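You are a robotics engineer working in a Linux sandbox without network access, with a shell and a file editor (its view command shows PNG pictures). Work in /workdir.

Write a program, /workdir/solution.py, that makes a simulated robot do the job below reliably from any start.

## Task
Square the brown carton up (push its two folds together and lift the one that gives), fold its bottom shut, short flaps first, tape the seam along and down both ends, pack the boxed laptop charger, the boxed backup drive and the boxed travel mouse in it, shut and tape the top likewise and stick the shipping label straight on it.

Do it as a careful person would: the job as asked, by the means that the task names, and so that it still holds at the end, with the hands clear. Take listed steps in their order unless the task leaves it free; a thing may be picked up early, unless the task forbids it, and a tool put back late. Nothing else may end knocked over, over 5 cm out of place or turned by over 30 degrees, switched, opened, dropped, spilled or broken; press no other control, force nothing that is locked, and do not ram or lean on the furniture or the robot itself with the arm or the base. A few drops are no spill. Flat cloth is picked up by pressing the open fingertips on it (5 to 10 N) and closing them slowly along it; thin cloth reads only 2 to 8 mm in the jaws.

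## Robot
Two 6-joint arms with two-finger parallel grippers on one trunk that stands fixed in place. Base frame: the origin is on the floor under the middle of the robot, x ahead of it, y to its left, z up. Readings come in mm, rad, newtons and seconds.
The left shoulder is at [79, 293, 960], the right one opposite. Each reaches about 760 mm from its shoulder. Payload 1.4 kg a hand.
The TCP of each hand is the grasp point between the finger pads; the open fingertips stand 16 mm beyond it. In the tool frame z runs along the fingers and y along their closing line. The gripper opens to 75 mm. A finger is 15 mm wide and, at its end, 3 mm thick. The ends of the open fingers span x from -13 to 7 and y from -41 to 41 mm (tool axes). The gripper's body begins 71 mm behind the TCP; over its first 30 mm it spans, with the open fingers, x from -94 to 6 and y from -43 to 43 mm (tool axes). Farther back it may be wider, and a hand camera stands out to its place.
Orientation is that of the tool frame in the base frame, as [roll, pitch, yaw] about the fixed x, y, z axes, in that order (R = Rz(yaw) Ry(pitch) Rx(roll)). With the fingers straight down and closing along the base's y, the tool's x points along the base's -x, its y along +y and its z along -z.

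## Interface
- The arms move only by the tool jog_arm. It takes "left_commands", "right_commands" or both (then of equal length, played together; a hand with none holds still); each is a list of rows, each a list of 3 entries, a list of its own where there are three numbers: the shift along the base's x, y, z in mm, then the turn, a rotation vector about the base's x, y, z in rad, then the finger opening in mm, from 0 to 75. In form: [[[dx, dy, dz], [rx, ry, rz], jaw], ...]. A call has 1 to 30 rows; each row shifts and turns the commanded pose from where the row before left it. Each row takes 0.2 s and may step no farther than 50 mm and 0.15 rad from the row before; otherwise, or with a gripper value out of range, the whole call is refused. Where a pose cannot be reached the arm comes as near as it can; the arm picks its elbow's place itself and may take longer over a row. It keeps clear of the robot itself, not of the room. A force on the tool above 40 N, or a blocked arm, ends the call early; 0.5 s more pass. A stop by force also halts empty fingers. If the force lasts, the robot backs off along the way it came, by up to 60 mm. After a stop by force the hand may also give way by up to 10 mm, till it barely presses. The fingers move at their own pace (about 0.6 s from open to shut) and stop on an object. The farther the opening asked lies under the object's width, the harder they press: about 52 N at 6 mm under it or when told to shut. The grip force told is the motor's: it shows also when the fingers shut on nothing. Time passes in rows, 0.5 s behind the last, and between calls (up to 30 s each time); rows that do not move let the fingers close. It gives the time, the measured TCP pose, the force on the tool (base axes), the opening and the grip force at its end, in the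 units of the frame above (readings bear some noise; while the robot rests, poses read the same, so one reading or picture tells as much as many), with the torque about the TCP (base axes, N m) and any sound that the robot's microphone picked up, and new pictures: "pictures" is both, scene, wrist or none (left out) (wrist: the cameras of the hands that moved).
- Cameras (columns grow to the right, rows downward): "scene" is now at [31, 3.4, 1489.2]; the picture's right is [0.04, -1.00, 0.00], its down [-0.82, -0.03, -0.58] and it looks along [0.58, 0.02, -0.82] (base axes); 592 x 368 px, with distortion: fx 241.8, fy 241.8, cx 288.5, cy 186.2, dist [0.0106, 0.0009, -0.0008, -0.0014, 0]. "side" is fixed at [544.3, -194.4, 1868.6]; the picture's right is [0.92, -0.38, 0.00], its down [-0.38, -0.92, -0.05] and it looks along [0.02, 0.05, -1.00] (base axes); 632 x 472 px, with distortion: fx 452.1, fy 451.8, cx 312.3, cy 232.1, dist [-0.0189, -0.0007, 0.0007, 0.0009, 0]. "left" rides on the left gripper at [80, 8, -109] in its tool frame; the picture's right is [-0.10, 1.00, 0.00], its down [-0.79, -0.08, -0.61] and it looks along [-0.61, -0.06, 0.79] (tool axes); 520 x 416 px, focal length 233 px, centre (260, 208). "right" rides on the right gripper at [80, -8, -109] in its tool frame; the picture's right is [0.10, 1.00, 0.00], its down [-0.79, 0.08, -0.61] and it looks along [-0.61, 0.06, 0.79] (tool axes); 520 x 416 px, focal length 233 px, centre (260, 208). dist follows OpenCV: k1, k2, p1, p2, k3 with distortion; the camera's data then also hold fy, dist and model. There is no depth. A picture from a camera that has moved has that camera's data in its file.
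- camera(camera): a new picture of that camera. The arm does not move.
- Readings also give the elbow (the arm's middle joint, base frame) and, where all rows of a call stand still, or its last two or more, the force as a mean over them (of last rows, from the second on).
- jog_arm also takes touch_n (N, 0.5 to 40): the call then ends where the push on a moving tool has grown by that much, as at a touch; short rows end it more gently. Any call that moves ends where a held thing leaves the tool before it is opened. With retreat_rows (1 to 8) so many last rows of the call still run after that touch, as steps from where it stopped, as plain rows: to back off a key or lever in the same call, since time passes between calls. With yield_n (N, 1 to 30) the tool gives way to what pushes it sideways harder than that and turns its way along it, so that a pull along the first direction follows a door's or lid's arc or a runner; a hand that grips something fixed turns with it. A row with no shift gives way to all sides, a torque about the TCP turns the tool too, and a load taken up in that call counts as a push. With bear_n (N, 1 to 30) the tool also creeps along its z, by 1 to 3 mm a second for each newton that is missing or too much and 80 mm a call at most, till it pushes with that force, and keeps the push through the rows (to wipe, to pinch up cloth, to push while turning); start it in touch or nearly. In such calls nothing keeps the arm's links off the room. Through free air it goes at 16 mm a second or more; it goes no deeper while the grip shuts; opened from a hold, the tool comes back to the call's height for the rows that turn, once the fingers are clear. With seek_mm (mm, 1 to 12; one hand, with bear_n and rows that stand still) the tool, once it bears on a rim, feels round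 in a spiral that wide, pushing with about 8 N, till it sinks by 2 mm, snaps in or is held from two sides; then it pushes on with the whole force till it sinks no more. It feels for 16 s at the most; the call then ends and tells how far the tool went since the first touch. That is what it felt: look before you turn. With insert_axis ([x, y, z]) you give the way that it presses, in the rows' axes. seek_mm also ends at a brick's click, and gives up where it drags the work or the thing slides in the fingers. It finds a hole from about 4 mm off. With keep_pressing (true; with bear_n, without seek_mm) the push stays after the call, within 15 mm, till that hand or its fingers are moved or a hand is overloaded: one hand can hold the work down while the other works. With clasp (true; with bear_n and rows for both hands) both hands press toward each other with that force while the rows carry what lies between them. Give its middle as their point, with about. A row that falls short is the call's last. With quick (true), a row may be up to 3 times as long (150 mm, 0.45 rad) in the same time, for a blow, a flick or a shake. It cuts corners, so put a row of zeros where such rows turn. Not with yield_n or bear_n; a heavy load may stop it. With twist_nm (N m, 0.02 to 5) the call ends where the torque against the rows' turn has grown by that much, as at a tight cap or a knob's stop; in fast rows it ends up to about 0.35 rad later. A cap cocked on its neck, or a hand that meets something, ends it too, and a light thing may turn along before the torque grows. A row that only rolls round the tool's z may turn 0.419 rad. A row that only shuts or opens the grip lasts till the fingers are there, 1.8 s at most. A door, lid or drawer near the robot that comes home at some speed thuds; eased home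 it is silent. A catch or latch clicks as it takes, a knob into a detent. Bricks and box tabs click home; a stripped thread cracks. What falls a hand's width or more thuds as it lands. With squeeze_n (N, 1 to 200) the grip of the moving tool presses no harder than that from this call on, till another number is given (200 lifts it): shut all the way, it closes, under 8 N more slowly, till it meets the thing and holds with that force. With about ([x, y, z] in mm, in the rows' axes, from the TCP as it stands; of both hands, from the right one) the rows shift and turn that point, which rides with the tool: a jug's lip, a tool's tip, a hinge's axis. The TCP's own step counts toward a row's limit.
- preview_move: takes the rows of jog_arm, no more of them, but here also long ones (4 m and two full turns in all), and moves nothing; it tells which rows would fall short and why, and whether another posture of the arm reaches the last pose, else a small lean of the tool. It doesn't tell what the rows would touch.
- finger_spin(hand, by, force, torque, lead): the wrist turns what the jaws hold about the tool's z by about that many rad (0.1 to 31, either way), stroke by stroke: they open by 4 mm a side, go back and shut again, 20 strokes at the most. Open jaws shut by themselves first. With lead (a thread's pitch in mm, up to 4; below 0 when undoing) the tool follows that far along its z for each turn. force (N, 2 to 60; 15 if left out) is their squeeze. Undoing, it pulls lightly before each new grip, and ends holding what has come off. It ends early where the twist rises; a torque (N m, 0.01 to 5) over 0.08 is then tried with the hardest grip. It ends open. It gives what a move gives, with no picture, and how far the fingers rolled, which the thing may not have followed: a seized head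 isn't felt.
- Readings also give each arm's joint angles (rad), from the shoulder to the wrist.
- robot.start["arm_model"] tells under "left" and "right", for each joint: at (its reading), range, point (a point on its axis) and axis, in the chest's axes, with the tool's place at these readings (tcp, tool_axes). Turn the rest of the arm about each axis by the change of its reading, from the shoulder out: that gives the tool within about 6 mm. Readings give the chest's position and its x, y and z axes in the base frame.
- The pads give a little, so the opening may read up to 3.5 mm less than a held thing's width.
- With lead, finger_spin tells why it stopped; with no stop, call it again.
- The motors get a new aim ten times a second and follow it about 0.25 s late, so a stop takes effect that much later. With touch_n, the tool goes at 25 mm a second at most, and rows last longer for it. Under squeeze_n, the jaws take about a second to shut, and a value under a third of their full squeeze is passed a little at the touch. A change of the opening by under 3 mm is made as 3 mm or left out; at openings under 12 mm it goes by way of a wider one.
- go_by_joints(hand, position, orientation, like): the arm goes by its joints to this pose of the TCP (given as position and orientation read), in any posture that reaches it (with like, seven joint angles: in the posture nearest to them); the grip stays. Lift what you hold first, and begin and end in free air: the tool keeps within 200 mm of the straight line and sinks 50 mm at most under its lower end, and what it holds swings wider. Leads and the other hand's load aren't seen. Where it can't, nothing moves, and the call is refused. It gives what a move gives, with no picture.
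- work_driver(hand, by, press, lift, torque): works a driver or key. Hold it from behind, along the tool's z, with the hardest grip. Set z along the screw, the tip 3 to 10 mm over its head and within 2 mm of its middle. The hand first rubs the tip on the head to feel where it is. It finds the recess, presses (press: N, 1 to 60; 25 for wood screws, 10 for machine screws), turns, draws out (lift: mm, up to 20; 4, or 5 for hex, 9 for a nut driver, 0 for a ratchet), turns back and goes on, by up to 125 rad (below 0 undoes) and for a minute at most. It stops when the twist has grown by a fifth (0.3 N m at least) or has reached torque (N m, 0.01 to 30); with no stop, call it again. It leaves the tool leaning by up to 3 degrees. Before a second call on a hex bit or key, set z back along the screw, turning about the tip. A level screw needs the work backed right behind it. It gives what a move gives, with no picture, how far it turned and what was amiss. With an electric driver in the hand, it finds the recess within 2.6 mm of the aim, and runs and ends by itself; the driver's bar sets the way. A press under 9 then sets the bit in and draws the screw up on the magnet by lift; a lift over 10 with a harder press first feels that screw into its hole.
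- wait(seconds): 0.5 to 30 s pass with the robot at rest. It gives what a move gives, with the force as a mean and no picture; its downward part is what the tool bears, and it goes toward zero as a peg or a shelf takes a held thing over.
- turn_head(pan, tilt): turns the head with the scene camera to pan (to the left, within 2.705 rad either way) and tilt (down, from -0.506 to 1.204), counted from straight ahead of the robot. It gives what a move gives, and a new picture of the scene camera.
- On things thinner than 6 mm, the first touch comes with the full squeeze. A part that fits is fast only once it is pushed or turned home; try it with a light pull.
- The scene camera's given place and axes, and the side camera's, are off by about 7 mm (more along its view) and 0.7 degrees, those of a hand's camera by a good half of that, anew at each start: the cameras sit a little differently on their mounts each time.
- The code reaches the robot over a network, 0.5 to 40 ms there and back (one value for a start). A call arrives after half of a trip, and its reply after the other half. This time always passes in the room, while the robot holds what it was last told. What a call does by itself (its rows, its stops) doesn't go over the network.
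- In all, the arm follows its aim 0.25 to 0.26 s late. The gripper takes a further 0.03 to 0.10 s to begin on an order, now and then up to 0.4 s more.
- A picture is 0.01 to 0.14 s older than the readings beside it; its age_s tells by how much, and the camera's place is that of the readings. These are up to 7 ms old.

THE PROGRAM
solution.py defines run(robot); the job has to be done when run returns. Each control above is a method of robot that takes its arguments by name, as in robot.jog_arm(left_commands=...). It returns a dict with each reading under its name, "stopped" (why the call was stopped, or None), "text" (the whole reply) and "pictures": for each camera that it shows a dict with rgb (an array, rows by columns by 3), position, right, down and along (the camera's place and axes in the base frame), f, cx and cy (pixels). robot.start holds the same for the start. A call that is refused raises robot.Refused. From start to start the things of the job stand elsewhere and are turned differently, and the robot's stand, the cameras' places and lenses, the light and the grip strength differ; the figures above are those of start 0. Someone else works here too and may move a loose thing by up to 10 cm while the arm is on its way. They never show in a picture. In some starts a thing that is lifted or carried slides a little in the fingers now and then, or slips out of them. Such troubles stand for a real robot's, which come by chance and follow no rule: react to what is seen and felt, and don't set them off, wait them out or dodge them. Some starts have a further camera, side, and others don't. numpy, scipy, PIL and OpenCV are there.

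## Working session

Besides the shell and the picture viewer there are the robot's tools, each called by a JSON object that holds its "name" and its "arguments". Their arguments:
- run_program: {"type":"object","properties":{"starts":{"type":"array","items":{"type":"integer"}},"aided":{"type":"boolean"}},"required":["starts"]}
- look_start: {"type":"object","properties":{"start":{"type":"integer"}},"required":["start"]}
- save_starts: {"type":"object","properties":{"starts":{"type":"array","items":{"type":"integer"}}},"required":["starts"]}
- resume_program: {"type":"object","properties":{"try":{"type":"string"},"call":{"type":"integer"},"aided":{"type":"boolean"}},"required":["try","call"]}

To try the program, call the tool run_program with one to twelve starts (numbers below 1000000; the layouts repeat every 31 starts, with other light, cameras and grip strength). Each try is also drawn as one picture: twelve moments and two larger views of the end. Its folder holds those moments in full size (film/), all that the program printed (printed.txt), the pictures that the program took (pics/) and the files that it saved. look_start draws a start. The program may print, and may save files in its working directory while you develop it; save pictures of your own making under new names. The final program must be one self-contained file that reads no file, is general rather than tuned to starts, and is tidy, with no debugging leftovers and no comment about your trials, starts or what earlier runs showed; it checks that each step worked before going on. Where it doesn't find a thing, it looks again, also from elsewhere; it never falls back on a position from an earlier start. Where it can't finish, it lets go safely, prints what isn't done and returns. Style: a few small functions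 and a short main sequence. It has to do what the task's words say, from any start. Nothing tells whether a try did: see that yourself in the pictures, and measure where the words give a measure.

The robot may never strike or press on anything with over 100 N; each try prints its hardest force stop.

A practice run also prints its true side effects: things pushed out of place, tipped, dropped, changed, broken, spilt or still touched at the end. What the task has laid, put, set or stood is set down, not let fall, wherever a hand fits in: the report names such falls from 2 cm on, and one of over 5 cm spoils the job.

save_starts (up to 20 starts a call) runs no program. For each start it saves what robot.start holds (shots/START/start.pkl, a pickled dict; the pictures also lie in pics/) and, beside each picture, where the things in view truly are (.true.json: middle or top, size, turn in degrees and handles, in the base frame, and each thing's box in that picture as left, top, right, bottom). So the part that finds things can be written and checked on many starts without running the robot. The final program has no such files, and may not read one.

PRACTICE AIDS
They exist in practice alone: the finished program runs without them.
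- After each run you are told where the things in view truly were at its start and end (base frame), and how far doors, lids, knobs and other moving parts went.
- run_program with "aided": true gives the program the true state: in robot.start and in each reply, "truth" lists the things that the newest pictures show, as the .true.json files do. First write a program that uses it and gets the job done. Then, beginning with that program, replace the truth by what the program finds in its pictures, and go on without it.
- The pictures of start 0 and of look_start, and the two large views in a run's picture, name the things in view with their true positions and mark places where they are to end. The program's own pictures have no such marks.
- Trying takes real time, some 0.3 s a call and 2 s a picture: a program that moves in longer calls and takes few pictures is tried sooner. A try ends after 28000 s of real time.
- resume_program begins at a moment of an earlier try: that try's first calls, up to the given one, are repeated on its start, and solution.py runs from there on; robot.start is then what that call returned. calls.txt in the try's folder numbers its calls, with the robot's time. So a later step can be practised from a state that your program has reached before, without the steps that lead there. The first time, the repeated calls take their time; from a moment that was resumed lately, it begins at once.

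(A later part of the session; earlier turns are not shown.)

```bash
cd /workdir && cat src/30_things.py src/40_arms.py src/45_plan.py
```

```text
# ---------------------------------------------------------------- the things' shapes

ITEMS = {'charger': ('blue', 120, 55, 34), 'drive': ('green', 100, 52, 24), 'mouse': ('orange', 95, 56, 36)}
LONG, SHORT, FLAP, BOARD = 210.0, 150.0, 76.0, 3.5
WALL = 91.0
UPSIDE_DOWN, UPRIGHT = WALL + FLAP, WALL + BOARD


def placed(pose):
    """Origin on the bench and the two level axes of a pose [x, y, turn, ...]."""
    return on_bench(pose), level(pose[2]), level(pose[2] + 90)


def mat_shape(pose):
    origin, u, v = placed(pose)
    return [slab('mat', origin, 179.7 * u, 179.7 * v, 0.1 * Z)]


def item_shape(name, pose):
    colour, length, width, height = ITEMS[name]
    origin, u, v = placed(pose)
    return [slab(colour, origin, (length - 0.7) / 2 * u, (width - 0.7) / 2 * v, (height - 0.5) * Z)]


def creases(pose):
    """The four creases of the lying carton [x, y, turn, opening]: the low fold first, the high third."""
    origin, u, _ = placed(pose)
    low, up = origin - LONG / 2 * u + BOARD * Z, SHORT * mix(u, Z, pose[3])
    return [low, low + LONG * u, low + LONG * u + up, low + up]


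def tube_shape(pose):
    """The carton lying on a long wall; its bottom flaps point toward -v."""
    v, corners, solids = placed(pose)[2], creases(pose), []
    for k, (a, b) in enumerate(zip(corners, corners[1:] + corners[:1])):
        along, half = unit(b - a), WALL / 2 - 4 * (k % 2)
        skin = BOARD * np.cross(v, along)
        solids.append(slab('card', (a + b) / 2, (b - a) / 2, half * v, skin))
        solids.append(slab('card', (a + b) / 2, (b - a) / 2 - 3 * along, (half + FLAP) * v, skin))
    return solids


def flat_shape(pose):
    return tube_shape([*pose[:3], 2])


def hinges(rim, pose):
    """Middle, half length and inward direction of the upper hinges of the standing carton.

    The pose is [x, y, turn, skew, then the four flaps' angles]; turn is the heading of its
    left end, and the hinges come in the order left, right, near, far.
    """
    middle, along, across = on_bench(pose, rim), level(pose[2]), level(pose[2] - 90 + pose[3])
    ends = [(middle + side * (LONG + BOARD) / 2 * along - 4 * Z, SHORT / 2 * across, side * np.cross(across, Z))
            for side in (1, -1)]
    return ends + [(middle - side * (SHORT + BOARD) / 2 * across, LONG / 2 * along, side * np.cross(along, Z))
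                   for side in (1, -1)]


def box_shape(rim, pose):
    solids = []
    for (middle, half, inward), angle in zip(hinges(rim, pose), pose[4:]):
        drop, flap = (middle[2] - BENCH) / 2 * Z, FLAP / 2 * mix(Z, inward, angle)
        skin = BOARD * mix(-inward, Z, angle)
        solids.append(slab('card', middle - drop + BOARD / 2 * inward, half, drop, -BOARD * inward))
        solids.append(slab('card', middle + flap - skin / 2, half - 3 * unit(half), flap, skin))
    return solids


def gun_shape(pose):
    """The tape gun on its side, about the roll's middle; u runs from the handle to the roller."""
    origin, u, v = placed(pose)
    ring = np.array([mix(u, v, angle) for angle in range(0, 360, 20)])
    return [prism('orange', origin + 4 * Z + 54 * ring, 50 * Z), prism('red', origin + 53 * Z + 38.3 * ring, 2 * Z),
            slab('red', origin - 127 * u - 26.5 * v + 14 * Z, 64 * u, 10.5 * v, 30 * Z)]


def feeder_shape(pose):
    """The label feeder and the label on it, about the label's middle; u runs across the label."""
    origin, u, v = placed(pose)
    return [slab('dark', origin + 26 * v, 60 * u, 59 * v, 74 * Z),
            slab('white', origin + 75 * Z, 38.5 * u, 57.5 * v, 0.1 * Z)]


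# ---------------------------------------------------------------- moving the arms

Aim = namedtuple('Aim', 'point tool jaw force at', defaults=(None, ZERO, TIP))
Aim.__doc__ = 'The tool point at goes to point and exerts force there; jaw None leaves the grip.'
Load = namedtuple('Load', 'weight middle bulk', defaults=(0.0, ZERO, ZERO[None]))
Load.__doc__ = 'What a hand holds: its weight, its middle and points that outline it, in the tool frame.'
GIVE, GENTLY = np.r_[[0.28] * 3, [0.03] * 3], {'touch_n': 14}
REST = np.array([0.0, -0.3, 1.35, 0.55, 1.57, 0.0])


def tcp_of(aim):
    return aim.point - aim.tool @ aim.at


def aim_of(hand, joints):
    points, tool, _ = forward(hand, joints)
    return Aim(points[-1] + tool @ TIP, tool)


def backed(aim, distance, jaw=None):
    return aim._replace(point=aim.point - distance * aim.tool[:, 2], jaw=jaw)


def between(a, b, share):
    start = tcp_of(a) + a.tool @ b.at
    return Aim(start + share * (b.point - start), rot(share * rotvec(b.tool @ a.tool.T)) @ a.tool,
               b.jaw, a.force + share * (b.force - a.force), b.at)


class Bot:
    """The robot, with its arms' errors taken out as far as the pictures have shown them."""

    def __init__(self, robot):
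        self.robot, self.reply, self.rested, self.belief = robot, robot.start, None, Belief()
        self.belief.set('scene', 0, HEAD_SIGMA)
        self.mounts, self.sent, self.aims, self.bench_colours = {}, {}, {}, {}
        self.jaws, self.heard, self.homes, self.edge = dict.fromkeys(HANDS, 75.0), [], {}, None
        self.loads, self.adrift = dict.fromkeys(HANDS, Load()), set()
        for hand in HANDS:
            self.belief.set(hand, 0, ARM_SIGMA)
            self.take_up(hand)
            self.aims[hand] = self.where(hand)
            (tcp, tool), (eye, axes) = self.sent[hand], camera_pose(robot.start['pictures'][hand])
            self.mounts[hand] = tool.T @ (eye - tcp), tool.T @ axes

    def take_up(self, hand):
        """Note that the hand's commanded pose is now the measured one."""
        self.sent[hand] = (np.array(self.reply[hand + '_position'], float),
                           Rotation.from_euler('xyz', self.reply[hand + '_orientation']).as_matrix())

    def anchor(self, hand):
        """Command the hand's present goal anew as an absolute pose; it has to be in free air."""
        tcp, tool = self.sent[hand]
        with suppress(self.robot.Refused):
            self.reply = self.robot.go_by_joints(
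                hand=hand, position=tcp.tolist(), orientation=Rotation.from_matrix(tool).as_euler('xyz').tolist(),
                like=list(self.reply[hand + '_joint angles']))
            self.adrift.discard(hand)

    def readings(self, hand):
        return np.delete(self.reply[hand + '_joint angles'], 2)

    def joints(self, hand):
        """The joint readings, less what the links give under load."""
        return self.readings(hand) - GIVE * (inverse(hand, *self.sent[hand])[0] - self.readings(hand))

    def where(self, hand, at=TIP):
        points, tool, _ = true_arm(hand, self.joints(hand), self.belief[hand])
        return Aim(points[-1] + tool @ at, tool, at=at)

    def gap(self, hand):
        return self.reply[hand + '_finger_gap']

    def force(self, hand):
        return np.array(self.reply.get(hand + '_mean force', self.reply[hand + '_contact_force']))

    def shifted(self, hand, shift=ZERO, **changes):
        return self.aims[hand]._replace(point=self.aims[hand].point + shift, **{'jaw': None, **changes})

    def command(self, hand, aim):
        """The joint command that brings the true tool to the aim, bearing its force and load."""
        errors = self.belief[hand]
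        joints = inverse(hand, tcp_of(aim) - errors[6:9], aim.tool)[0]
        points, _, axes = forward(hand, joints)
        weight, middle, _ = self.loads[hand]
        moments = (np.cross(aim.point - points[:6], aim.force)
                   + np.cross(tcp_of(aim) + aim.tool @ middle - points[:6], weight * Z))
        bearing = (1 + GIVE) * (axes * moments).sum(1) / STIFFNESS
        return joints - errors[:6] - droop(hand, joints) + bearing

    def move(self, speed=25, swing=0.11, hold=1, options={}, **paths):
        """Move the named hands in step, on straight lines through an aim or a list of aims."""
        paths = {hand: path if isinstance(path, list) else [path] for hand, path in paths.items()}
        stages = []
        for goals in zip(*paths.values()):
            legs = [(hand, self.aims[hand], goal) for hand, goal in zip(paths, goals)]
            count = int(max(max(np.linalg.norm(b.point - between(a, b, 0).point) / speed,
                                np.linalg.norm(rotvec(b.tool @ a.tool.T)) / swing,
                                np.linalg.norm(b.force - a.force) / 4) for _, a, b in legs) + 0.999) or 1
            stages += [{hand: (self.command(hand, between(a, b, (k + 1) / count)), b.jaw) for hand, a, b in legs}
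                       for k in range(count)]
            self.aims.update(zip(paths, goals))
        self.play(stages, hold, **options)

    def arrive(self, hand, aim, speed=10):
        """Move to an aim, and lead the command on by what the joints' friction has left; gives that lead."""
        self.move(speed, options=GENTLY, **{hand: aim})
        lead = np.clip(0.8 * (aim.point - self.where(hand, aim.at).point), -8, 8)
        if np.linalg.norm(lead) > 2:
            self.move(options=GENTLY, **{hand: self.shifted(hand, lead)})
        return lead

    def follow(self, hand, aims):
        """Push through some aims, leading the command on where the hand lags sideways; gives its last miss."""
        lead = ZERO
        for aim in aims:
            self.move(10, **{hand: aim._replace(point=aim.point + lead)})
            miss = self.where(hand, aim.at).point - aim.point
            lead = np.clip(lead - 0.6 * miss * [1, 1, 0], -12, 12)
        return miss

    def travel(self, hold=1, **goals):
        """Move the named hands through free air by their joints, to aims or joint angles."""
        legs = {}
        for hand, goal in goals.items():
            goal = goal if isinstance(goal, Aim) else aim_of(hand, goal)
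            legs[hand] = inverse(hand, *self.sent[hand])[0], self.command(hand, goal), goal.jaw
            self.aims[hand] = goal
        count = int(max(abs(b - a) @ [9, 6, 6, 5, 5, 4] for a, b, _ in legs.values()) * 0.8) + 2
        shares = (1 - np.cos(np.pi * np.arange(1, count + 1) / count)) / 4 + np.arange(1, count + 1) / count / 2
        self.play([{hand: (a + share * (b - a), jaw) for hand, (a, b, jaw) in legs.items()} for share in shares], hold)

    def grip(self, hand, jaw, squeeze=200):
        self.move(hold=3 if squeeze == 200 else 7, options={'squeeze_n': squeeze}, **{hand: self.shifted(hand, jaw=jaw)})
        return self.gap(hand)

    def rows_to(self, stage):
        """The rows that lead each hand on to a joint command and an opening."""
        changes = {}
        for hand, (joints, jaw) in stage.items():
            points, tool, _ = forward(hand, np.clip(joints, JOINT_MIN + [0, 0, 0.15, 0, 0, 0] + 0.005, JOINT_MAX - 0.005))
            changes[hand] = points[-1] - self.sent[hand][0], rotvec(tool @ self.sent[hand][1].T)
            self.sent[hand] = points[-1], tool
            self.jaws[hand] = self.jaws[hand] if jaw is None else float(jaw)
        parts = int(max(max(np.linalg.norm(shift) / 49, np.linalg.norm(spin) / 0.147)
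                        for shift, spin in changes.values())) + 1
        return [{hand: [(shift / parts).tolist(), (spin / parts).tolist(), self.jaws[hand]]
                 for hand, (shift, spin) in changes.items()}] * parts

    def play(self, stages, hold, **options):
        """Send stages of joint commands.

        A call that is cut short is a trouble, unless open jaws only lost touch or a pose was just out of reach.
        """
        rows = [(k, row) for k, stage in enumerate(stages + stages[-1:] * hold) for row in self.rows_to(stage)]
        for first in range(0, len(rows), 30):
            commands = {hand + '_commands': [row[hand] for _, row in rows[first:first + 30]] for hand in stages[0]}
            self.reply = self.robot.jog_arm(pictures='none', **options, **commands)
            stop, text = self.reply['stopped'], self.reply['text']
            self.heard += re.findall(r'\w+', ' '.join(re.findall(r'heard: (.*)', text)))
            if not stop and 'out of reach' not in text:
                continue
            halted = HANDS if stop else stages[0]
            for hand in halted:
                self.take_up(hand)
            self.adrift.update(() if stop else halted)
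            lost = re.search(r'row (\d+) \((\w+) hand\): the held thing left', stop or '')
            short = re.search(r'row (\d+): [^;]*; short by ([\d.]+) mm', text)
            if lost and self.jaws[lost[2]] > 0:
                self.note('harmless', stop)
                kept = {hand: (self.command(hand, self.aims[hand]), None) for hand in halted}
                done = min(rows[first + int(lost[1]) - 1][0], len(stages) - 1)
                return self.play([kept | stage for stage in stages[done:]], hold, **options)
            if short and not stop and float(short[2]) < 25:
                self.note('SHORT', short[0])
                left = stages[rows[first + int(short[1]) - 1][0] + 1:]
                return left and self.play(left, hold, **options)
            self.aims |= {hand: self.where(hand) for hand in halted}
            raise Trouble(stop or 'a pose is out of reach')

    def snap(self, camera):
        """A view from a camera, once the soft joints have come to rest."""
        if self.reply is not self.rested:
            self.reply = self.rested = self.robot.wait(seconds=0.8)
        picture = self.robot.camera(camera=camera)['pictures'][camera]
        if camera == 'scene':
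            view = View(camera, picture)
        else:
            view = View(camera, picture, self.joints(camera), self.mounts[camera])
        view.place(self.belief)
        for hand in set(HANDS) - {camera}:
            view.hide(balls(hand, self.where(hand), self.gap(hand))[0], RADII)
        if camera in self.bench_colours:
            view.classify(self.bench_colours[camera])
        return view


# ---------------------------------------------------------------- keeping clear

HAND_BALLS = np.array(
    [[x, side * y, 16 - 87 * t, 3 + 2 * t, side] for t in np.linspace(0.15, 1, 6) for side in (1, -1)
     for x in np.linspace(-9 - 81 * t, 3, 2 + int(4 * t)) for y in {2 + 3 * t, min(27 * t, 20)}]
    + [[x, y, z, 10, 0] for x in range(-84, 0, 20) for y in (-33, 0, 33) for z in (-81, -93)]
    + [[x, y, -72, 2, 0] for x in (-93, 5) for y in range(-42, 43, 21)]
    + [[x, 58 * side, -88, 10, -side] for x in (-84, -60) for side in (1, -1)]
    + [[-44, 0, z, 31, 0] for z in (-115, -140, -166)]
    + [[x, 0, -126, 6, 0] for x in range(0, 61, 15)] + [[86, 0, -124, 17, 0]], float)
RADII = np.r_[HAND_BALLS[:, 3], [28] * 2, [38, 42], [36] * 12]
BERTHS = np.r_[np.maximum(HAND_BALLS[:, 3] + 4, 1.65 * HAND_BALLS[:, 3] - 1), 36, 36, 50, 46, 46, 46, 50, 56, 70, 90, 112,
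               112, 90, 80, 80, 80]
FROM_TIP = np.r_[np.clip((TIP[2] - HAND_BALLS[:, 2]) / 100, 0.15, 1), [1] * 16]
FURNITURE = [(Z[None], BENCH, True), (-Y[None], -ROOM_LEFT, False),
             (*faces(slab('dark', np.array([40, 0, 770]), 138 * X, 448 * Y, 96 * Z)), False),
             (*faces(slab('dark', np.array([10, 0, 860]), 70 * X, 70 * Y, 700 * Z)), False)]


def balls(hand, aim, jaw):
    """Centres of balls that fill the hand and the arm, and the room to the joints' limits."""
    joints, room = inverse(hand, tcp_of(aim), aim.tool)
    points, _, axes = forward(hand, joints)
    local = HAND_BALLS[:, :3] + HAND_BALLS[:, 4:] * jaw / 2 * Y
    motor = points[4] + 0.19 * (points[3] - points[4]) + np.outer([52, 76], SIDE[hand] * axes[4])
    return np.vstack([tcp_of(aim) + local @ aim.tool.T, motor, np.linspace(points[4], points[3], 2),
                      np.linspace(points[3], points[2], 7), np.linspace(points[2], points[1], 5)]), room


def obstacles(bot, ignore=(), touched=()):
    """The faces of the things' solids, and whether the fingertips are meant to touch them."""
    return [(*faces(solid), name in touched) for name in bot.belief.shapes if name not in ('mat', *ignore)
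            for solid in bot.belief.solids(name)]


def gap_round(centres, walls, other):
    """The least clearance of an arm's balls from obstacles and from the other arm's balls."""
    gaps = []
    for normals, offsets, touched in walls + FURNITURE:
        gap = (centres @ normals.T - offsets).max(1) - RADII
        gaps.append((gap + 2) / FROM_TIP if touched else gap)
    if other is not None:
        gaps.append((cdist(centres, other[0]) - BERTHS).min(1) - BERTHS)
    return np.min(gaps)


def ease(hand, aim, jaw, walls, other=None):
    """How freely the hand stands there: the least of its clearance (mm) and its joints' room."""
    centres, room = balls(hand, aim, jaw)
    return min(2 * room, gap_round(centres, walls, other))


def clearance(points, walls):
    return min((points @ normals.T - offsets).max(1).min() for normals, offsets, _ in walls)


def other_hand(hand):
    return HANDS[hand == 'left']


def best_of(options, scores, enough=np.inf):
    """The option whose least score is the highest, or the first that has enough; and that score."""
    best, highest = None, -np.inf
    for option in options:
        least = enough
        for score in scores(option):
            least = min(least, score)
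            if least <= highest:
                break
        else:
            best, highest = option, least
        if highest >= enough:
            break
    return best, highest


def choose(bot, hand, plans, scenes, beside=(None,), enough=25, needed=-8):
    """The plan (a list of aims) whose tightest aim is the easiest; earlier plans win ties.

    scenes are the obstacles, and beside the other hand's aims, at each step of a plan.
    """
    mate = other_hand(hand)
    others = [aim and balls(mate, aim, bot.jaws[mate] if aim.jaw is None else aim.jaw) for aim in beside]

    def eases(plan):
        jaw = bot.jaws[hand]
        yield from (2 * inverse(hand, tcp_of(aim), aim.tool)[1] for aim in plan)
        for aim, walls, other in zip(plan, cycle(scenes), cycle(others)):
            jaw = jaw if aim.jaw is None else aim.jaw
            yield ease(hand, aim, jaw, walls, other)
    best, least = best_of(plans, eases, enough)
    bot.note('ease', hand, round(least), describe(best[0].tool))
    if least < needed:
        raise Trouble(f'the {hand} hand finds no room')
    return best


TOOLS = [reaching(heading, slope, roll) for slope in (60, 70, 50, 80, 40, 30, 20)
         for heading in range(-140, 141, 20) for roll in range(-180, 180, 30)]


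def ways_between(hand, start, end):
    """Lists of joint angles to pass between two postures, the shortest first."""
    def above(joints):
        points, tool, _ = forward(hand, joints)
        lifted = [inverse(hand, points[-1] + up * Z - back * tool[:, 2], tool)[0]
                  for up, back in ((80, 0), (50, 60), (150, 30), (0, 60))]
        return [[], *([np.clip(q, JOINT_MIN + 0.1, JOINT_MAX - 0.1)] for q in lifted)]
    middles = [[], [(start + end) / 2 + [0, -0.3, -0.1, 0.2, 0, 0]], [(start + end) / 4 + REST / 2], [REST],
               [np.r_[q[0], REST[1:3], q[3:]] for q in (start, end)]]
    return sorted((a + b + c for a, b, c in product(above(start), middles, above(end))), key=len)


def go(bot, hand, goal):
    """Travel through free air to an aim or to joint angles, by the simplest way that is clear."""
    goal = goal if isinstance(goal, Aim) else aim_of(hand, goal)
    start, end = bot.joints(hand), inverse(hand, tcp_of(goal), goal.tool)[0]
    walls, mate, jaw = obstacles(bot), other_hand(hand), bot.jaws[hand] if goal.jaw is None else goal.jaw
    other = balls(mate, bot.where(mate), bot.jaws[mate])

    def free(joints):
        aim = aim_of(hand, joints)
        return min(gap_round(balls(hand, aim, jaw)[0], walls, other),
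                   clearance(tcp_of(aim) + bot.loads[hand].bulk @ aim.tool.T, walls + FURNITURE))
    ends = [(joints, free(joints)) for joints in (start, end)]

    @cache
    def spare(a, b):
        stops = np.linspace(a, b, int(abs(np.subtract(a, b)) @ JOINT_SWEEP / 25) + 3)[1:]
        return min(free(q) - min(20, *(gap + abs(q - there) @ JOINT_SWEEP / 12 for there, gap in ends)) for q in stops)

    def spares(way):
        stops = [tuple(q) for q in (start, *way, end)]
        return map(spare, stops, stops[1:])
    best, least = best_of(ways_between(hand, start, end), spares, -2)
    if least < -2: bot.note('way', hand, len(best), round(least), [round(gap) for _, gap in ends])  # DEV
    for joints in best:
        bot.travel(hold=0, **{hand: joints})
    bot.travel(**{hand: goal})
    if hand in bot.adrift or np.linalg.norm(bot.where(hand, goal.at).point - goal.point) > 14:
        bot.note('ANCHOR', hand, bot.where(hand, goal.at).point - goal.point)
        bot.anchor(hand)


def pointing_at(hand, target, distance):
    """Aims from which the hand's camera has the target in the free half of its picture."""
    straight = heading_of(target - shoulder(hand))
    for slope in (55, 45, 65, 35):
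        for heading in straight - SIDE[hand] * np.array([25, 10, 40, -5]):
            tool = reaching(heading, slope)
            yield [Aim(target - tool @ [10, 0, distance], tool, 75)]
```

```bash
cd /workdir && cat src/50_survey.py src/60_gun.py src/61_slide.py src/62_square.py
```

```text
# ---------------------------------------------------------------- finding things

LOOKOUTS = {
    'left': [[-0.03, 0.17, 2.35, -0.34, 1.0, -1.58], [0.64, 0.64, 1.41, 0.59, 0.81, -1.64],
             [0.65, 1.04, 0.84, 0.46, 1.23, 0.03], [1.21, 0.63, 1.3, 1.11, 2.16, -1.3],
             [0.98, 1.06, 0.77, 0.91, 2.31, -1.88], [1.0, 1.0, 0.81, 1.01, 2.31, 1.01],
             [0.66, 0.42, 1.81, 0.23, 1.72, 1.69], [0.4, -0.5, 2.54, 0.35, 1.58, 0.11],
             [0.03, 0.64, 1.8, 1.19, 0.57, 1.04]],
    'right': [[0.24, 0.37, 1.76, 0.7, 1.55, 0.54], [0.57, 1.12, 0.78, 1.3, 0.82, 0.99],
              [0.09, 0.38, 1.93, 0.4, 0.84, 1.42], [0.79, 0.51, 1.96, -0.41, 2.04, 1.45],
              [-0.49, -0.04, 2.5, -0.18, 1.44, 0.9], [-0.36, -0.24, 2.64, 0.09, 0.91, -0.82],
              [0.2, 0.77, 1.14, 1.11, 0.85, -1.86], [-0.37, 0.2, 1.89, 1.07, 1.54, -1.78],
              [0.94, 0.85, 1.26, 0.44, 2.17, -1.37]]}


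def look_around(bot):
    """Pictures from the head, and from each hand in postures that span its joints."""
    bot.travel(left=REST, right=REST)
    views = [bot.snap('scene')]
    for hand in HANDS:
        for joints in LOOKOUTS[hand]:
            bot.travel(**{hand: np.array(joints)})
            views.append(bot.snap(hand))
        bot.travel(**{hand: REST})
    return views


ROUGHLY = (40, 28, 20, 14)
SOUGHT = {
    'mat': (mat_shape, range(-45, 45, 3)),
    'carton': (flat_shape, range(-150, 30, 3)),
    'gun': (gun_shape, range(-180, 180, 6)),
    'feeder': (feeder_shape, range(-174, 0, 6)),
    **{name: (partial(item_shape, name), range(0, 180, 6)) for name in ITEMS}}


def find(bot, views, name, least=0.35):
    """Search the pictures for a thing, and believe it to be where it shows best; tells whether it does show."""
    pose, score = search(views, *SOUGHT[name])
    bot.note('find', name, pose, round(score, 2))
    if score > least:
        bot.belief.set(name, pose, [10, 10, 6], SOUGHT[name][0])
    return score > least


def front_edge(view):
    """The inward normal and the offset of the bench's front edge."""
    grid = bench_grid(0, 5)[18:80, 80:210]
    votes = sum(view.sample(view.masks[colour], grid) for colour in ('bench', 'mat', 'card')).ravel() - 0.5
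    options = []
    for heading in range(-60, 61):
        depths = grid.reshape(-1, 3) @ level(heading)
        order = np.argsort(-depths)
        sums = np.cumsum(votes[order])
        options.append((sums.max(), heading, depths[order][sums.argmax()]))
    _, heading, offset = max(options)
    return level(heading), offset + 9


def inboard(bot, pose, margin):
    """The pose, moved ahead if need be to lie a margin behind the bench's edge."""
    normal, offset = bot.edge
    return pose + max(0, offset + margin - on_bench(pose) @ normal) / normal[0] * X


def survey(bot):
    views = look_around(bot)
    for camera in CAMERAS:
        bot.bench_colours[camera] = np.median([v.bench_colour() for v in views if v.camera == camera], 0)
    for view in views:
        view.classify(bot.bench_colours[view.camera])
    if not any([find(bot, views[:1], name, 0.1) for name in ('mat', 'carton')]):
        raise Trouble('the bench is not in sight')
    refine(bot.belief, views, (32, 24, 16, 10, 6), rough=True)
    missing = [name for name in SOUGHT if name not in bot.belief.slots and not find(bot, views, name)]
    refine(bot.belief, views, (12, 8, 6, 4, 4))
    bot.edge = front_edge(views[0])
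    bot.note('edge', round(heading_of(bot.edge[0])), round(bot.edge[1]), 'errs', bot.errs())
    for name in missing:
        seek(bot, name)


def seek(bot, name, hands=HANDS):
    """Look for a loose thing from the head, and from the free hands over one part of the bench after another."""
    near = on_bench(bot.belief[name] if name in bot.belief.slots else bot.where(hands[0]).point)
    spots = [near] + [on_bench((480, y)) for y in (-500, -170, 160)]
    for hand in hands:
        go(bot, hand, REST)
        bot.anchor(hand)
    views = [bot.snap('scene')]
    for spot in spots:
        hand = min(hands, key=lambda hand: np.linalg.norm(spot - shoulder(hand)))
        if succeeds(look_at, bot, hand, spot):
            views.append(bot.snap(hand))
            go(bot, hand, REST)
        if find(bot, views, name):
            refine(bot.belief, views, (14, 9, 6, 4), ['mat', name])
            return
    raise Trouble(f'the {name} is not to be found')


def look_at(bot, hand, target):
    go(bot, hand, choose(bot, hand, pointing_at(hand, target, 260), [obstacles(bot)], [bot.where(other_hand(hand))])[0])


def refit(bot, views, name, reaches, names=None, least=0.13):
    """Fit a thing to some views, roughly first if only some things count; if it then shows badly, search for it."""
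    pose, before = bot.belief[name], deepcopy(bot.belief)
    if names:
        refine(bot.belief, views, ROUGHLY, [name], rough=True)
    if refine(bot.belief, views, reaches, names)[name] > least:
        return

    def hull(place):
        solids = before.shapes[name](np.r_[place, pose[3:]])
        corners = np.vstack([solid.corners for solid in solids])
        return [Solid(solids[0].colour, np.vstack([corners, corners * [1, 1, 0] + BENCH * Z]))]
    for view in views:
        view.place(before)
    bot.belief = deepcopy(before)
    bot.belief.mean[before.slots[name][:3]] = search(views, hull, pose[2] + np.arange(-60, 61, 4))[0]
    bot.belief.loosen(name, np.pad([15, 15, 8], (0, len(pose) - 3)))
    bot.note('RELOCATE', pose, bot.belief[name])
    refine(bot.belief, views, ROUGHLY, [name], rough=True)
    if refine(bot.belief, views, reaches, names)[name] < 0.3:
        bot.belief = before


def watch_carton(bot, slack):
    """Look at the carton from the head and from both hands."""
    bot.belief.loosen('carton', slack)
    for hand in HANDS:
        go(bot, hand, REST)
    views = [bot.snap('scene')]
    for hand in HANDS:
        look_at(bot, hand, on_bench(bot.belief['carton'], 90))
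    refit(bot, views + [bot.snap(hand) for hand in HANDS], 'carton', (10, 6, 4, 4), ['mat', 'carton'], 0.28)


def glance(bot, cameras, name, slack, reaches=(16, 10, 6, 4)):
    """Correct the belief about a thing that may have moved by about slack, by pictures from where the hands are."""
    bot.belief.loosen(name, slack)
    refit(bot, [bot.snap(camera) for camera in cameras], name, reaches)


def confirm(bot, name, hand):
    """Make sure that a loose thing is still where it was, and correct the belief."""
    views, before = [bot.snap(camera) for camera in ('scene', hand)], bot.belief[name]
    pose, score = search(views, *SOUGHT[name], before)
    bot.note('confirm', name, round(score, 2), before, pose)
    if score < 0.25 or np.hypot(*(pose - before)[:2]) > 18 or abs(wrap(pose[2] - before[2], 180)) > 14:
        raise Trouble(f'the {name} has been moved')
    bot.belief.loosen(name, [4, 4, 3])
    refine(bot.belief, views, (14, 9, 6, 4))


def let_go(bot, hand):
    """Lower what the hand holds till it rests, open the fingers, and draw back."""
    bot.aims[hand] = bot.where(hand)
    if bot.loads[hand].weight and bot.gap(hand) > 8:
        for _ in range(40):
            if (not succeeds(partial(bot.move, 5, **{hand: bot.shifted(hand, -15 * Z)}))
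                    or bot.where(hand).point[2] > bot.aims[hand].point[2] + 14):
                break
    bot.loads[hand], bot.aims[hand] = Load(), bot.where(hand)
    if bot.aims[hand].point[2] < BENCH + 300:
        succeeds(bot.grip, hand, min(75, bot.gap(hand) + 15))
        succeeds(partial(bot.move, 15, **{hand: slid_off(bot.shifted(hand, 15 * Z))}))


def persist(bot, name, hands, step, *arguments, tries=4):
    """Do a step with a loose thing; after a trouble let go, look for the thing, and try again."""
    for _ in range(tries - 1):
        try:
            return step(bot, *arguments)
        except Trouble as trouble:
            bot.note('RETRY', name, trouble)
            for hand in hands:
                let_go(bot, hand)
            seek(bot, name, hands)
    return step(bot, *arguments)


# ---------------------------------------------------------------- handling the tape gun

HANDLE, ROLLER, GUN_MIDDLE = np.array([[-106, -26.5, 0], [103, -60, 0], [-16, -6.5, 0]])
GUN_WEIGHT, GUN_PARTS = 4.5, (((-60, 118), (-74, 54), (-30, 30)), ((-192, -60), (-38, -15), (-17, 17)))
CARRY_GRASPS, WORK_GRASP = [reaching(0, slope) for slope in (80, 70, 60, 90)], reaching(0, 70, 180)
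PARKING = np.array([425, -605, 32])


def gun_aim(pose, grasp, lift=0.0, jaw=None):
    """The hand round the handle of a gun that lies at pose."""
    axes = turn(Z, pose[2])
    return Aim(on_bench(pose, 29 + lift) + axes @ HANDLE, axes @ grasp, jaw, at=ZERO)


def take_gun(bot, grasp):
    go(bot, 'right', gun_aim(bot.belief['gun'], grasp, 85, 60))
    confirm(bot, 'gun', 'right')
    pose = bot.belief['gun']
    bot.move(15, hold=0, right=gun_aim(pose, grasp, 40))
    bot.move(10, options=GENTLY, right=gun_aim(pose, grasp))
    if not 17 < bot.grip('right', 0) < 27:
        raise Trouble('the tape gun is not in the hand')
    bot.belief.drop('gun')
    bulk = np.vstack([list(product(*part)) for part in GUN_PARTS])
    bot.loads['right'] = Load(GUN_WEIGHT, (GUN_MIDDLE - HANDLE) @ grasp, (bulk - HANDLE) @ grasp)
    bot.move(15, right=gun_aim(pose, grasp, 45))
    bot.homes.setdefault('gun', pose)


def lay_gun(bot, grasp, pose):
    bot.move(20, right=gun_aim(pose, grasp, 45))
    bot.move(8, right=gun_aim(pose, grasp, 1))
    bot.loads['right'] = Load()
    bot.move(hold=2, right=gun_aim(pose, grasp))
    bot.grip('right', 60)
    bot.belief.set('gun', pose, [4, 4, 3], gun_shape)
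    bot.move(20, right=gun_aim(pose, grasp, 85))


def move_gun(bot, goal):
    """Carry the gun to a pose, unless it lies there."""
    start = bot.belief['gun']
    if np.linalg.norm(np.r_[goal[:2] - start[:2], 2 * wrap(goal[2] - start[2])]) < 25:
        return
    plans = ([gun_aim(pose, grasp, lift, 60) for pose in (start, goal) for lift in (0, 85)] for grasp in CARRY_GRASPS)
    grasp = turn(Z, -start[2]) @ choose(bot, 'right', plans, [obstacles(bot, ['gun'])], enough=10)[0].tool
    take_gun(bot, grasp)
    go(bot, 'right', gun_aim(goal, grasp, 60))
    lay_gun(bot, grasp, goal)


def park_gun(bot):
    """Lay the gun out of the carton's way, turned so that the hand can take it to work with it."""
    move_gun(bot, inboard(bot, PARKING, 85))


def fetch_gun(bot):
    park_gun(bot)
    take_gun(bot, WORK_GRASP)


def return_gun(bot):
    move_gun(bot, bot.homes['gun'])
    confirm(bot, 'gun', 'right')
    go(bot, 'right', REST)


# ---------------------------------------------------------------- sliding the flat carton within reach

FLAT_PLACES = np.array([[450, -128, -91], [445, -150, -92], [438, -172, -93]])
FLAT_HALF, GYRATION = ((LONG + SHORT) / 2 + 2, WALL / 2 + FLAP), 115.0


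def flat_middle(pose):
    return on_bench(pose) + SHORT / 2 * level(pose[2])


def astray(pose, goal):
    return np.linalg.norm(np.r_[flat_middle(pose) - flat_middle(goal), 3.5 * wrap(pose[2] - goal[2])])


def slid(pose, side, lever, distance):
    """The flat carton's pose once it has been pushed on one of its sides, off the middle by a lever."""
    spin = -np.degrees(lever * distance / GYRATION ** 2)
    middle = flat_middle(pose) + distance * np.sinc(spin / 360) * level(pose[2] + 90 * side + spin / 2)
    return np.r_[(middle - SHORT / 2 * level(pose[2] + spin))[:2], pose[2] + spin]


def stroke_paths(hand, pose, side, lever, distance):
    """Ways for the fingertips, open or shut, to skim over the bench and push the flat carton's edge."""
    inward, along = level(pose[2] + 90 * side), level(pose[2] + 90 * side + 90)
    edge = flat_middle(pose) - FLAT_HALF[side % 2] * inward + lever * along
    poses = [slid(pose, side, lever, share * distance) for share in (0, 0.33, 0.67, 1)]
    straight = heading_of(edge - shoulder(hand))
    hands = [(tool, 75) for tool in straddling(along, (90, 105, 80, 120, 60, 130, 50))]
    hands += [(reaching(straight + off, slope, roll), 0) for slope in (85, 65, 45) for off in (0, 35, -35) for roll in (0, 90, -90)]
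    for tool, jaw in hands:
        if tool[:, 0] @ inward > -0.4 or tool[:, 2] @ inward > -0.1:
            touch = Aim(edge + 3.5 * Z, tool, jaw, at=foremost(tool, 0.3 * inward - Z))
            clear = [touch._replace(point=touch.point - back * inward + up * Z) for back, up in ((36, 50), (36, 7), (22, 0))]
            yield clear + [carried(touch, pose, there) for there in poses] + [carried(clear[0], pose, poses[-1])]


def plan_stroke(bot, goal):
    """The hand and its aims for the best push that is free to be made."""
    pose, walls = bot.belief['carton'], obstacles(bot, ['carton'])
    pushes = [(side, share * (FLAT_HALF[1 - side % 2] - 48), distance) for side in range(4)
              for share in np.linspace(-1, 1, 9) for distance in (12, 20, 32, 48, 70)]
    for push in sorted(pushes, key=lambda push: astray(slid(pose, *push), goal))[:80]:
        corners = np.vstack([solid.corners for share in (0.5, 1)
                             for solid in flat_shape(slid(pose, *push[:2], share * push[2]))])
        for hand in HANDS[::-1] if clearance(corners, walls) > 8 else ():
            aims, least = best_of(stroke_paths(hand, pose, *push), lambda aims: (ease(hand, aim, aim.jaw, walls) for aim in aims), 9)
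            if least > 4:
                bot.note('push', np.round(push), hand, aims[0].jaw, describe(aims[0].tool), round(least), slid(pose, *push))
                return hand, aims
    raise Trouble('there is no room to slide the carton')


def slide_flat(bot):
    """Push the flat carton about till both hands can reach its folds."""
    walls = obstacles(bot, ['carton'])

    def room(place):
        yield max(ease('left', aims[-1], 0, walls) for aims in stop_paths(place + 14 * Y))
        leaning = tube_shape([*(place + 20 * Y), 135])[-1].corners
        yield clearance(np.vstack(np.linspace(leaning, np.roll(leaning, 1, 0), 9)), walls) - 10
    goal = best_of(FLAT_PLACES, room, 8)[0]
    for _ in range(10):
        if astray(bot.belief['carton'], goal) < 22:
            return
        hand, aims = plan_stroke(bot, goal)
        go(bot, other_hand(hand), REST)
        go(bot, hand, aims[0])
        confirm(bot, 'carton', hand)
        bot.move(12, hold=0, **{hand: aims[1:3]})
        bot.move(7, **{hand: aims[3:-1]})
        bot.move(15, **{hand: aims[-1]})
        views = [bot.snap(hand)]
        go(bot, hand, REST)
        views.append(bot.snap('scene'))
        find(bot, views, 'carton')
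        refine(bot.belief, views, (14, 9, 6, 4))
    raise Trouble('the flat carton does not come to its place')


# ---------------------------------------------------------------- squaring the carton up

def lower_tip(tool, jaw):
    return TIP - (jaw / 2 + 3) * Y * np.sign(tool[2, 1])


def toward_low_fold(pose, slope):
    """Frame of the right hand as it works on the high fold."""
    heading = min(pose[2] + 180, 72)
    return frame(mix(level(heading), -Z, slope), level(heading + 90))


def stop_paths(pose):
    _, u, v = placed(pose)
    for off, place in product((0, 15, 30), (0, -15, 15, -30, 30)):
        tool = frame(mix(mix(u, v, off), -Z, 55), -v)
        foot = on_bench(pose) - (LONG / 2 + 11 + off / 6) * u + place * v
        yield [Aim(foot + up * Z, tool, 0, at=lower_tip(tool, 0)) for up in (70, 6, 0)]


def stop_low_fold(bot):
    """Stand the left fingertips on the bench, as a stop for the low fold."""
    go(bot, 'right', REST)
    before = bot.belief['carton']
    aims = choose(bot, 'left', stop_paths(before), [obstacles(bot, ['carton'])], enough=10)
    go(bot, 'left', aims[0])
    confirm(bot, 'carton', 'left')
    _, low, stop = (carried(aim, before, bot.belief['carton']) for aim in aims)
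    bot.move(15, left=low)
    bot.move(5, left=stop._replace(force=-3 * Z))
    bot.move(left=stop._replace(force=6 * level(before[2]) - 16 * Z))


def crack(bot, push):
    """Push the high fold toward the stop with a finger's edge, and lift it till the carton gives."""
    pose = [*bot.belief['carton'][:3], 2]
    u = level(pose[2])
    high, tool = creases(pose)[2], toward_low_fold(pose, 55)
    under = lower_tip(tool, 0)
    edge, beside = 2 * TIP - under, on_bench(high + 18 * u)
    go(bot, 'right', Aim(beside + 70 * Z, tool, 0, at=under))
    bot.move(15, right=Aim(beside + 6 * Z, tool, at=under))
    bot.move(5, right=Aim(beside - 3 * Z, tool, None, -2 * Z, under))
    height = high[2] + 0.5 + bot.where('right', under).point[2] - BENCH
    for _ in range(4):
        bot.move(12, hold=0, right=Aim(high + 30 * u + Z, tool, at=edge))
        bot.move(7, right=[Aim(high + out * u, tool, at=edge) for out in (25, -20)])
        miss = bot.where('right', edge).point[2] - height
        if abs(miss) < 1.3:
            break
        high[2] -= 0.8 * miss
    for force in (7, 14, push):
        start = bot.where('right', edge).point
        start += np.cross(u, np.cross(bot.aims['right'].point - start, u))
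        bot.move(right=Aim(start, tool, None, -force * u - Z, edge))
    for angle in (8, 14, 20, 26, 36, 46):
        given = np.linalg.norm(bot.where('right', edge).point - start + 360 * u) < 349
        if angle < 30 or given:
            point = start + SHORT * (mix(u, Z, angle) - mix(u, Z, 2))
            bot.move(8, right=Aim(point, tool, None, -(6 if given else push) * mix(u, Z, angle / 2.5), edge))
    bot.move(12, right=Aim(start + 8 * u + 25 * Z, tool, at=edge))
    bot.move(right=Aim(start + 30 * u + 80 * Z, tool, 44, at=edge))
    bot.belief.set('carton', [*pose[:3], 16 if given else 2], [1] * 4, tube_shape)
    glance(bot, ['right'], 'carton', [5, 5, 2, 6], (30, 20, 12, 6, 4))
    bot.note('cracked', given, bot.belief['carton'])
    if bot.belief['carton'][3] < 5:
        raise Trouble('the carton does not give')


def fold_over(bot):
    """Fork the high fold and swing it up and well past square, so that it springs back to square."""
    pose, slope, jaw = bot.belief['carton'], 62, 44
    u, foot, tool = level(pose[2]), creases(pose)[1], toward_low_fold(pose, slope)

    def fork(angle, force, clear=ZERO):
        corner = foot + SHORT * mix(u, Z, angle) + 2 * (u + Z)
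        point = corner - jaw * np.cos(np.radians(slope)) * (Z + u / np.tan(np.radians(max(slope, angle))))
        return Aim(np.maximum(point, on_bench(point, 6)) + clear, tool, jaw, force, lower_tip(tool, jaw - 6))
    bot.move(15, right=[fork(pose[3], ZERO, 30 * u + 40 * Z), fork(pose[3], ZERO, 30 * u + 6 * Z),
                        fork(pose[3], ZERO, 5 * Z)])
    bot.show('forked')
    bot.move(10, right=[fork(angle, -4 * u, 4 * Z) for angle in np.linspace(pose[3], 75, 5)[1:]]
             + [fork(90, -4 * u - 8 * Z)])
    bot.show('up')
    bot.move(left=bot.shifted('left', -6 * u + 4 * Z, force=ZERO))
    bot.move(left=bot.shifted('left', -70 * u + 100 * Z))
    go(bot, 'left', REST)
    succeeds(partial(bot.move, 10, hold=8, right=[fork(angle, -2 * u - 11 * Z) for angle in (105, 120, 130, 138)]))
    bot.show('over')
    bot.move(12, right=[fork(angle, -6 * Z) for angle in (125, 110, 95)] + [fork(88, ZERO)])
    bot.move(15, right=bot.shifted('right', 60 * u + 45 * Z))
    bot.show('let go')
    bot.belief.mean[bot.belief.slots['carton'][3]] = 87
    watch_carton(bot, [10, 10, 5, 5])


def open_fold(bot, pushes):
    slide_flat(bot)
    stop_low_fold(bot)
    crack(bot, next(pushes))


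def square_up(bot):
    persist(bot, 'gun', ['right'], park_gun)
    persist(bot, 'carton', HANDS, open_fold, cycle((22, 25, 28)), tries=6)
    fold_over(bot)


def tip_up(bot, hinge, ahead, place, height):
    """Lift the lying carton by the upper long flap that points at the robot, and stand it on its far end.

    height is that of the flap's hinge once the carton stands.
    """
    onward, width = level(place[2] - 90), SHORT + 1.5 * BOARD

    def tilted(angle):
        return on_bench(place) + (26 - width / 2) * onward + turn(np.cross(onward, Z), angle) @ (width * onward + height * Z)
    stages = [(hinge - 85 * ahead + 30 * Z, ahead, 35), (hinge - 75 * ahead - 12 * Z, ahead, 32),
              (hinge - 12 * Z, ahead, 32), (hinge, ahead, 32), (hinge + 50 * Z + 10 * ahead, ahead, 55),
              (tilted(35) + 16 * Z, onward, 72), *((tilted(angle), onward, 72) for angle in (31, 20, 11, 1)),
              (tilted(1) + 70 * Z - 45 * onward, onward, 72)]

    def path(lean, side):
        return [Aim(hinge - 42 * mix(way, -Z, slope), frame(mix(mix(way, -Z, slope), np.cross(way, Z), lean),
                                                            side * np.cross(way, Z)), at=ZERO) for hinge, way, slope in stages]
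    go(bot, 'left', REST)
    aims = choose(bot, 'right', (path(lean, side) for lean in (0, 15, -15, 30, -30) for side in (1, -1)),
                  [obstacles(bot, ['carton'])], enough=14)
    go(bot, 'right', aims[0]._replace(jaw=75))
    bot.move(15, right=aims[1:4])
    if not 0.7 < bot.grip('right', 0) < 8:
        raise Trouble('the flap is not in the fingers')
    bot.move(12, right=aims[4])
    bot.move(12, hold=2, right=aims[5])
    bot.move(8, right=aims[6:8])
    bot.grip('right', 30)
    bot.move(8, right=aims[8:10])
    bot.grip('right', 45)
    bot.move(15, right=aims[10])
    bot.belief.set('carton', [*place, 0, 0, 0, 0, -5], [1] * 8, partial(box_shape, height))


def work_place(bot):
    return inboard(bot, np.array([462, -170, 132]), 120)


def stand_tube(bot):
    """Stand the squared carton on its top flaps; it sways as it is set down."""
    pose, place = bot.belief['carton'], work_place(bot)
    ahead, sway = placed(pose)[2], -30 * level(place[2])
    hinge = np.mean(creases(pose)[2:], 0) + BOARD / 2 * Z - WALL / 2 * ahead
    tip_up(bot, hinge, ahead, place + sway, UPSIDE_DOWN)
    bot.belief.mean[bot.belief.slots['carton'][:3]] = place
    watch_carton(bot, [15, 15, 8, 8, 5, 5, 5, 10])
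```

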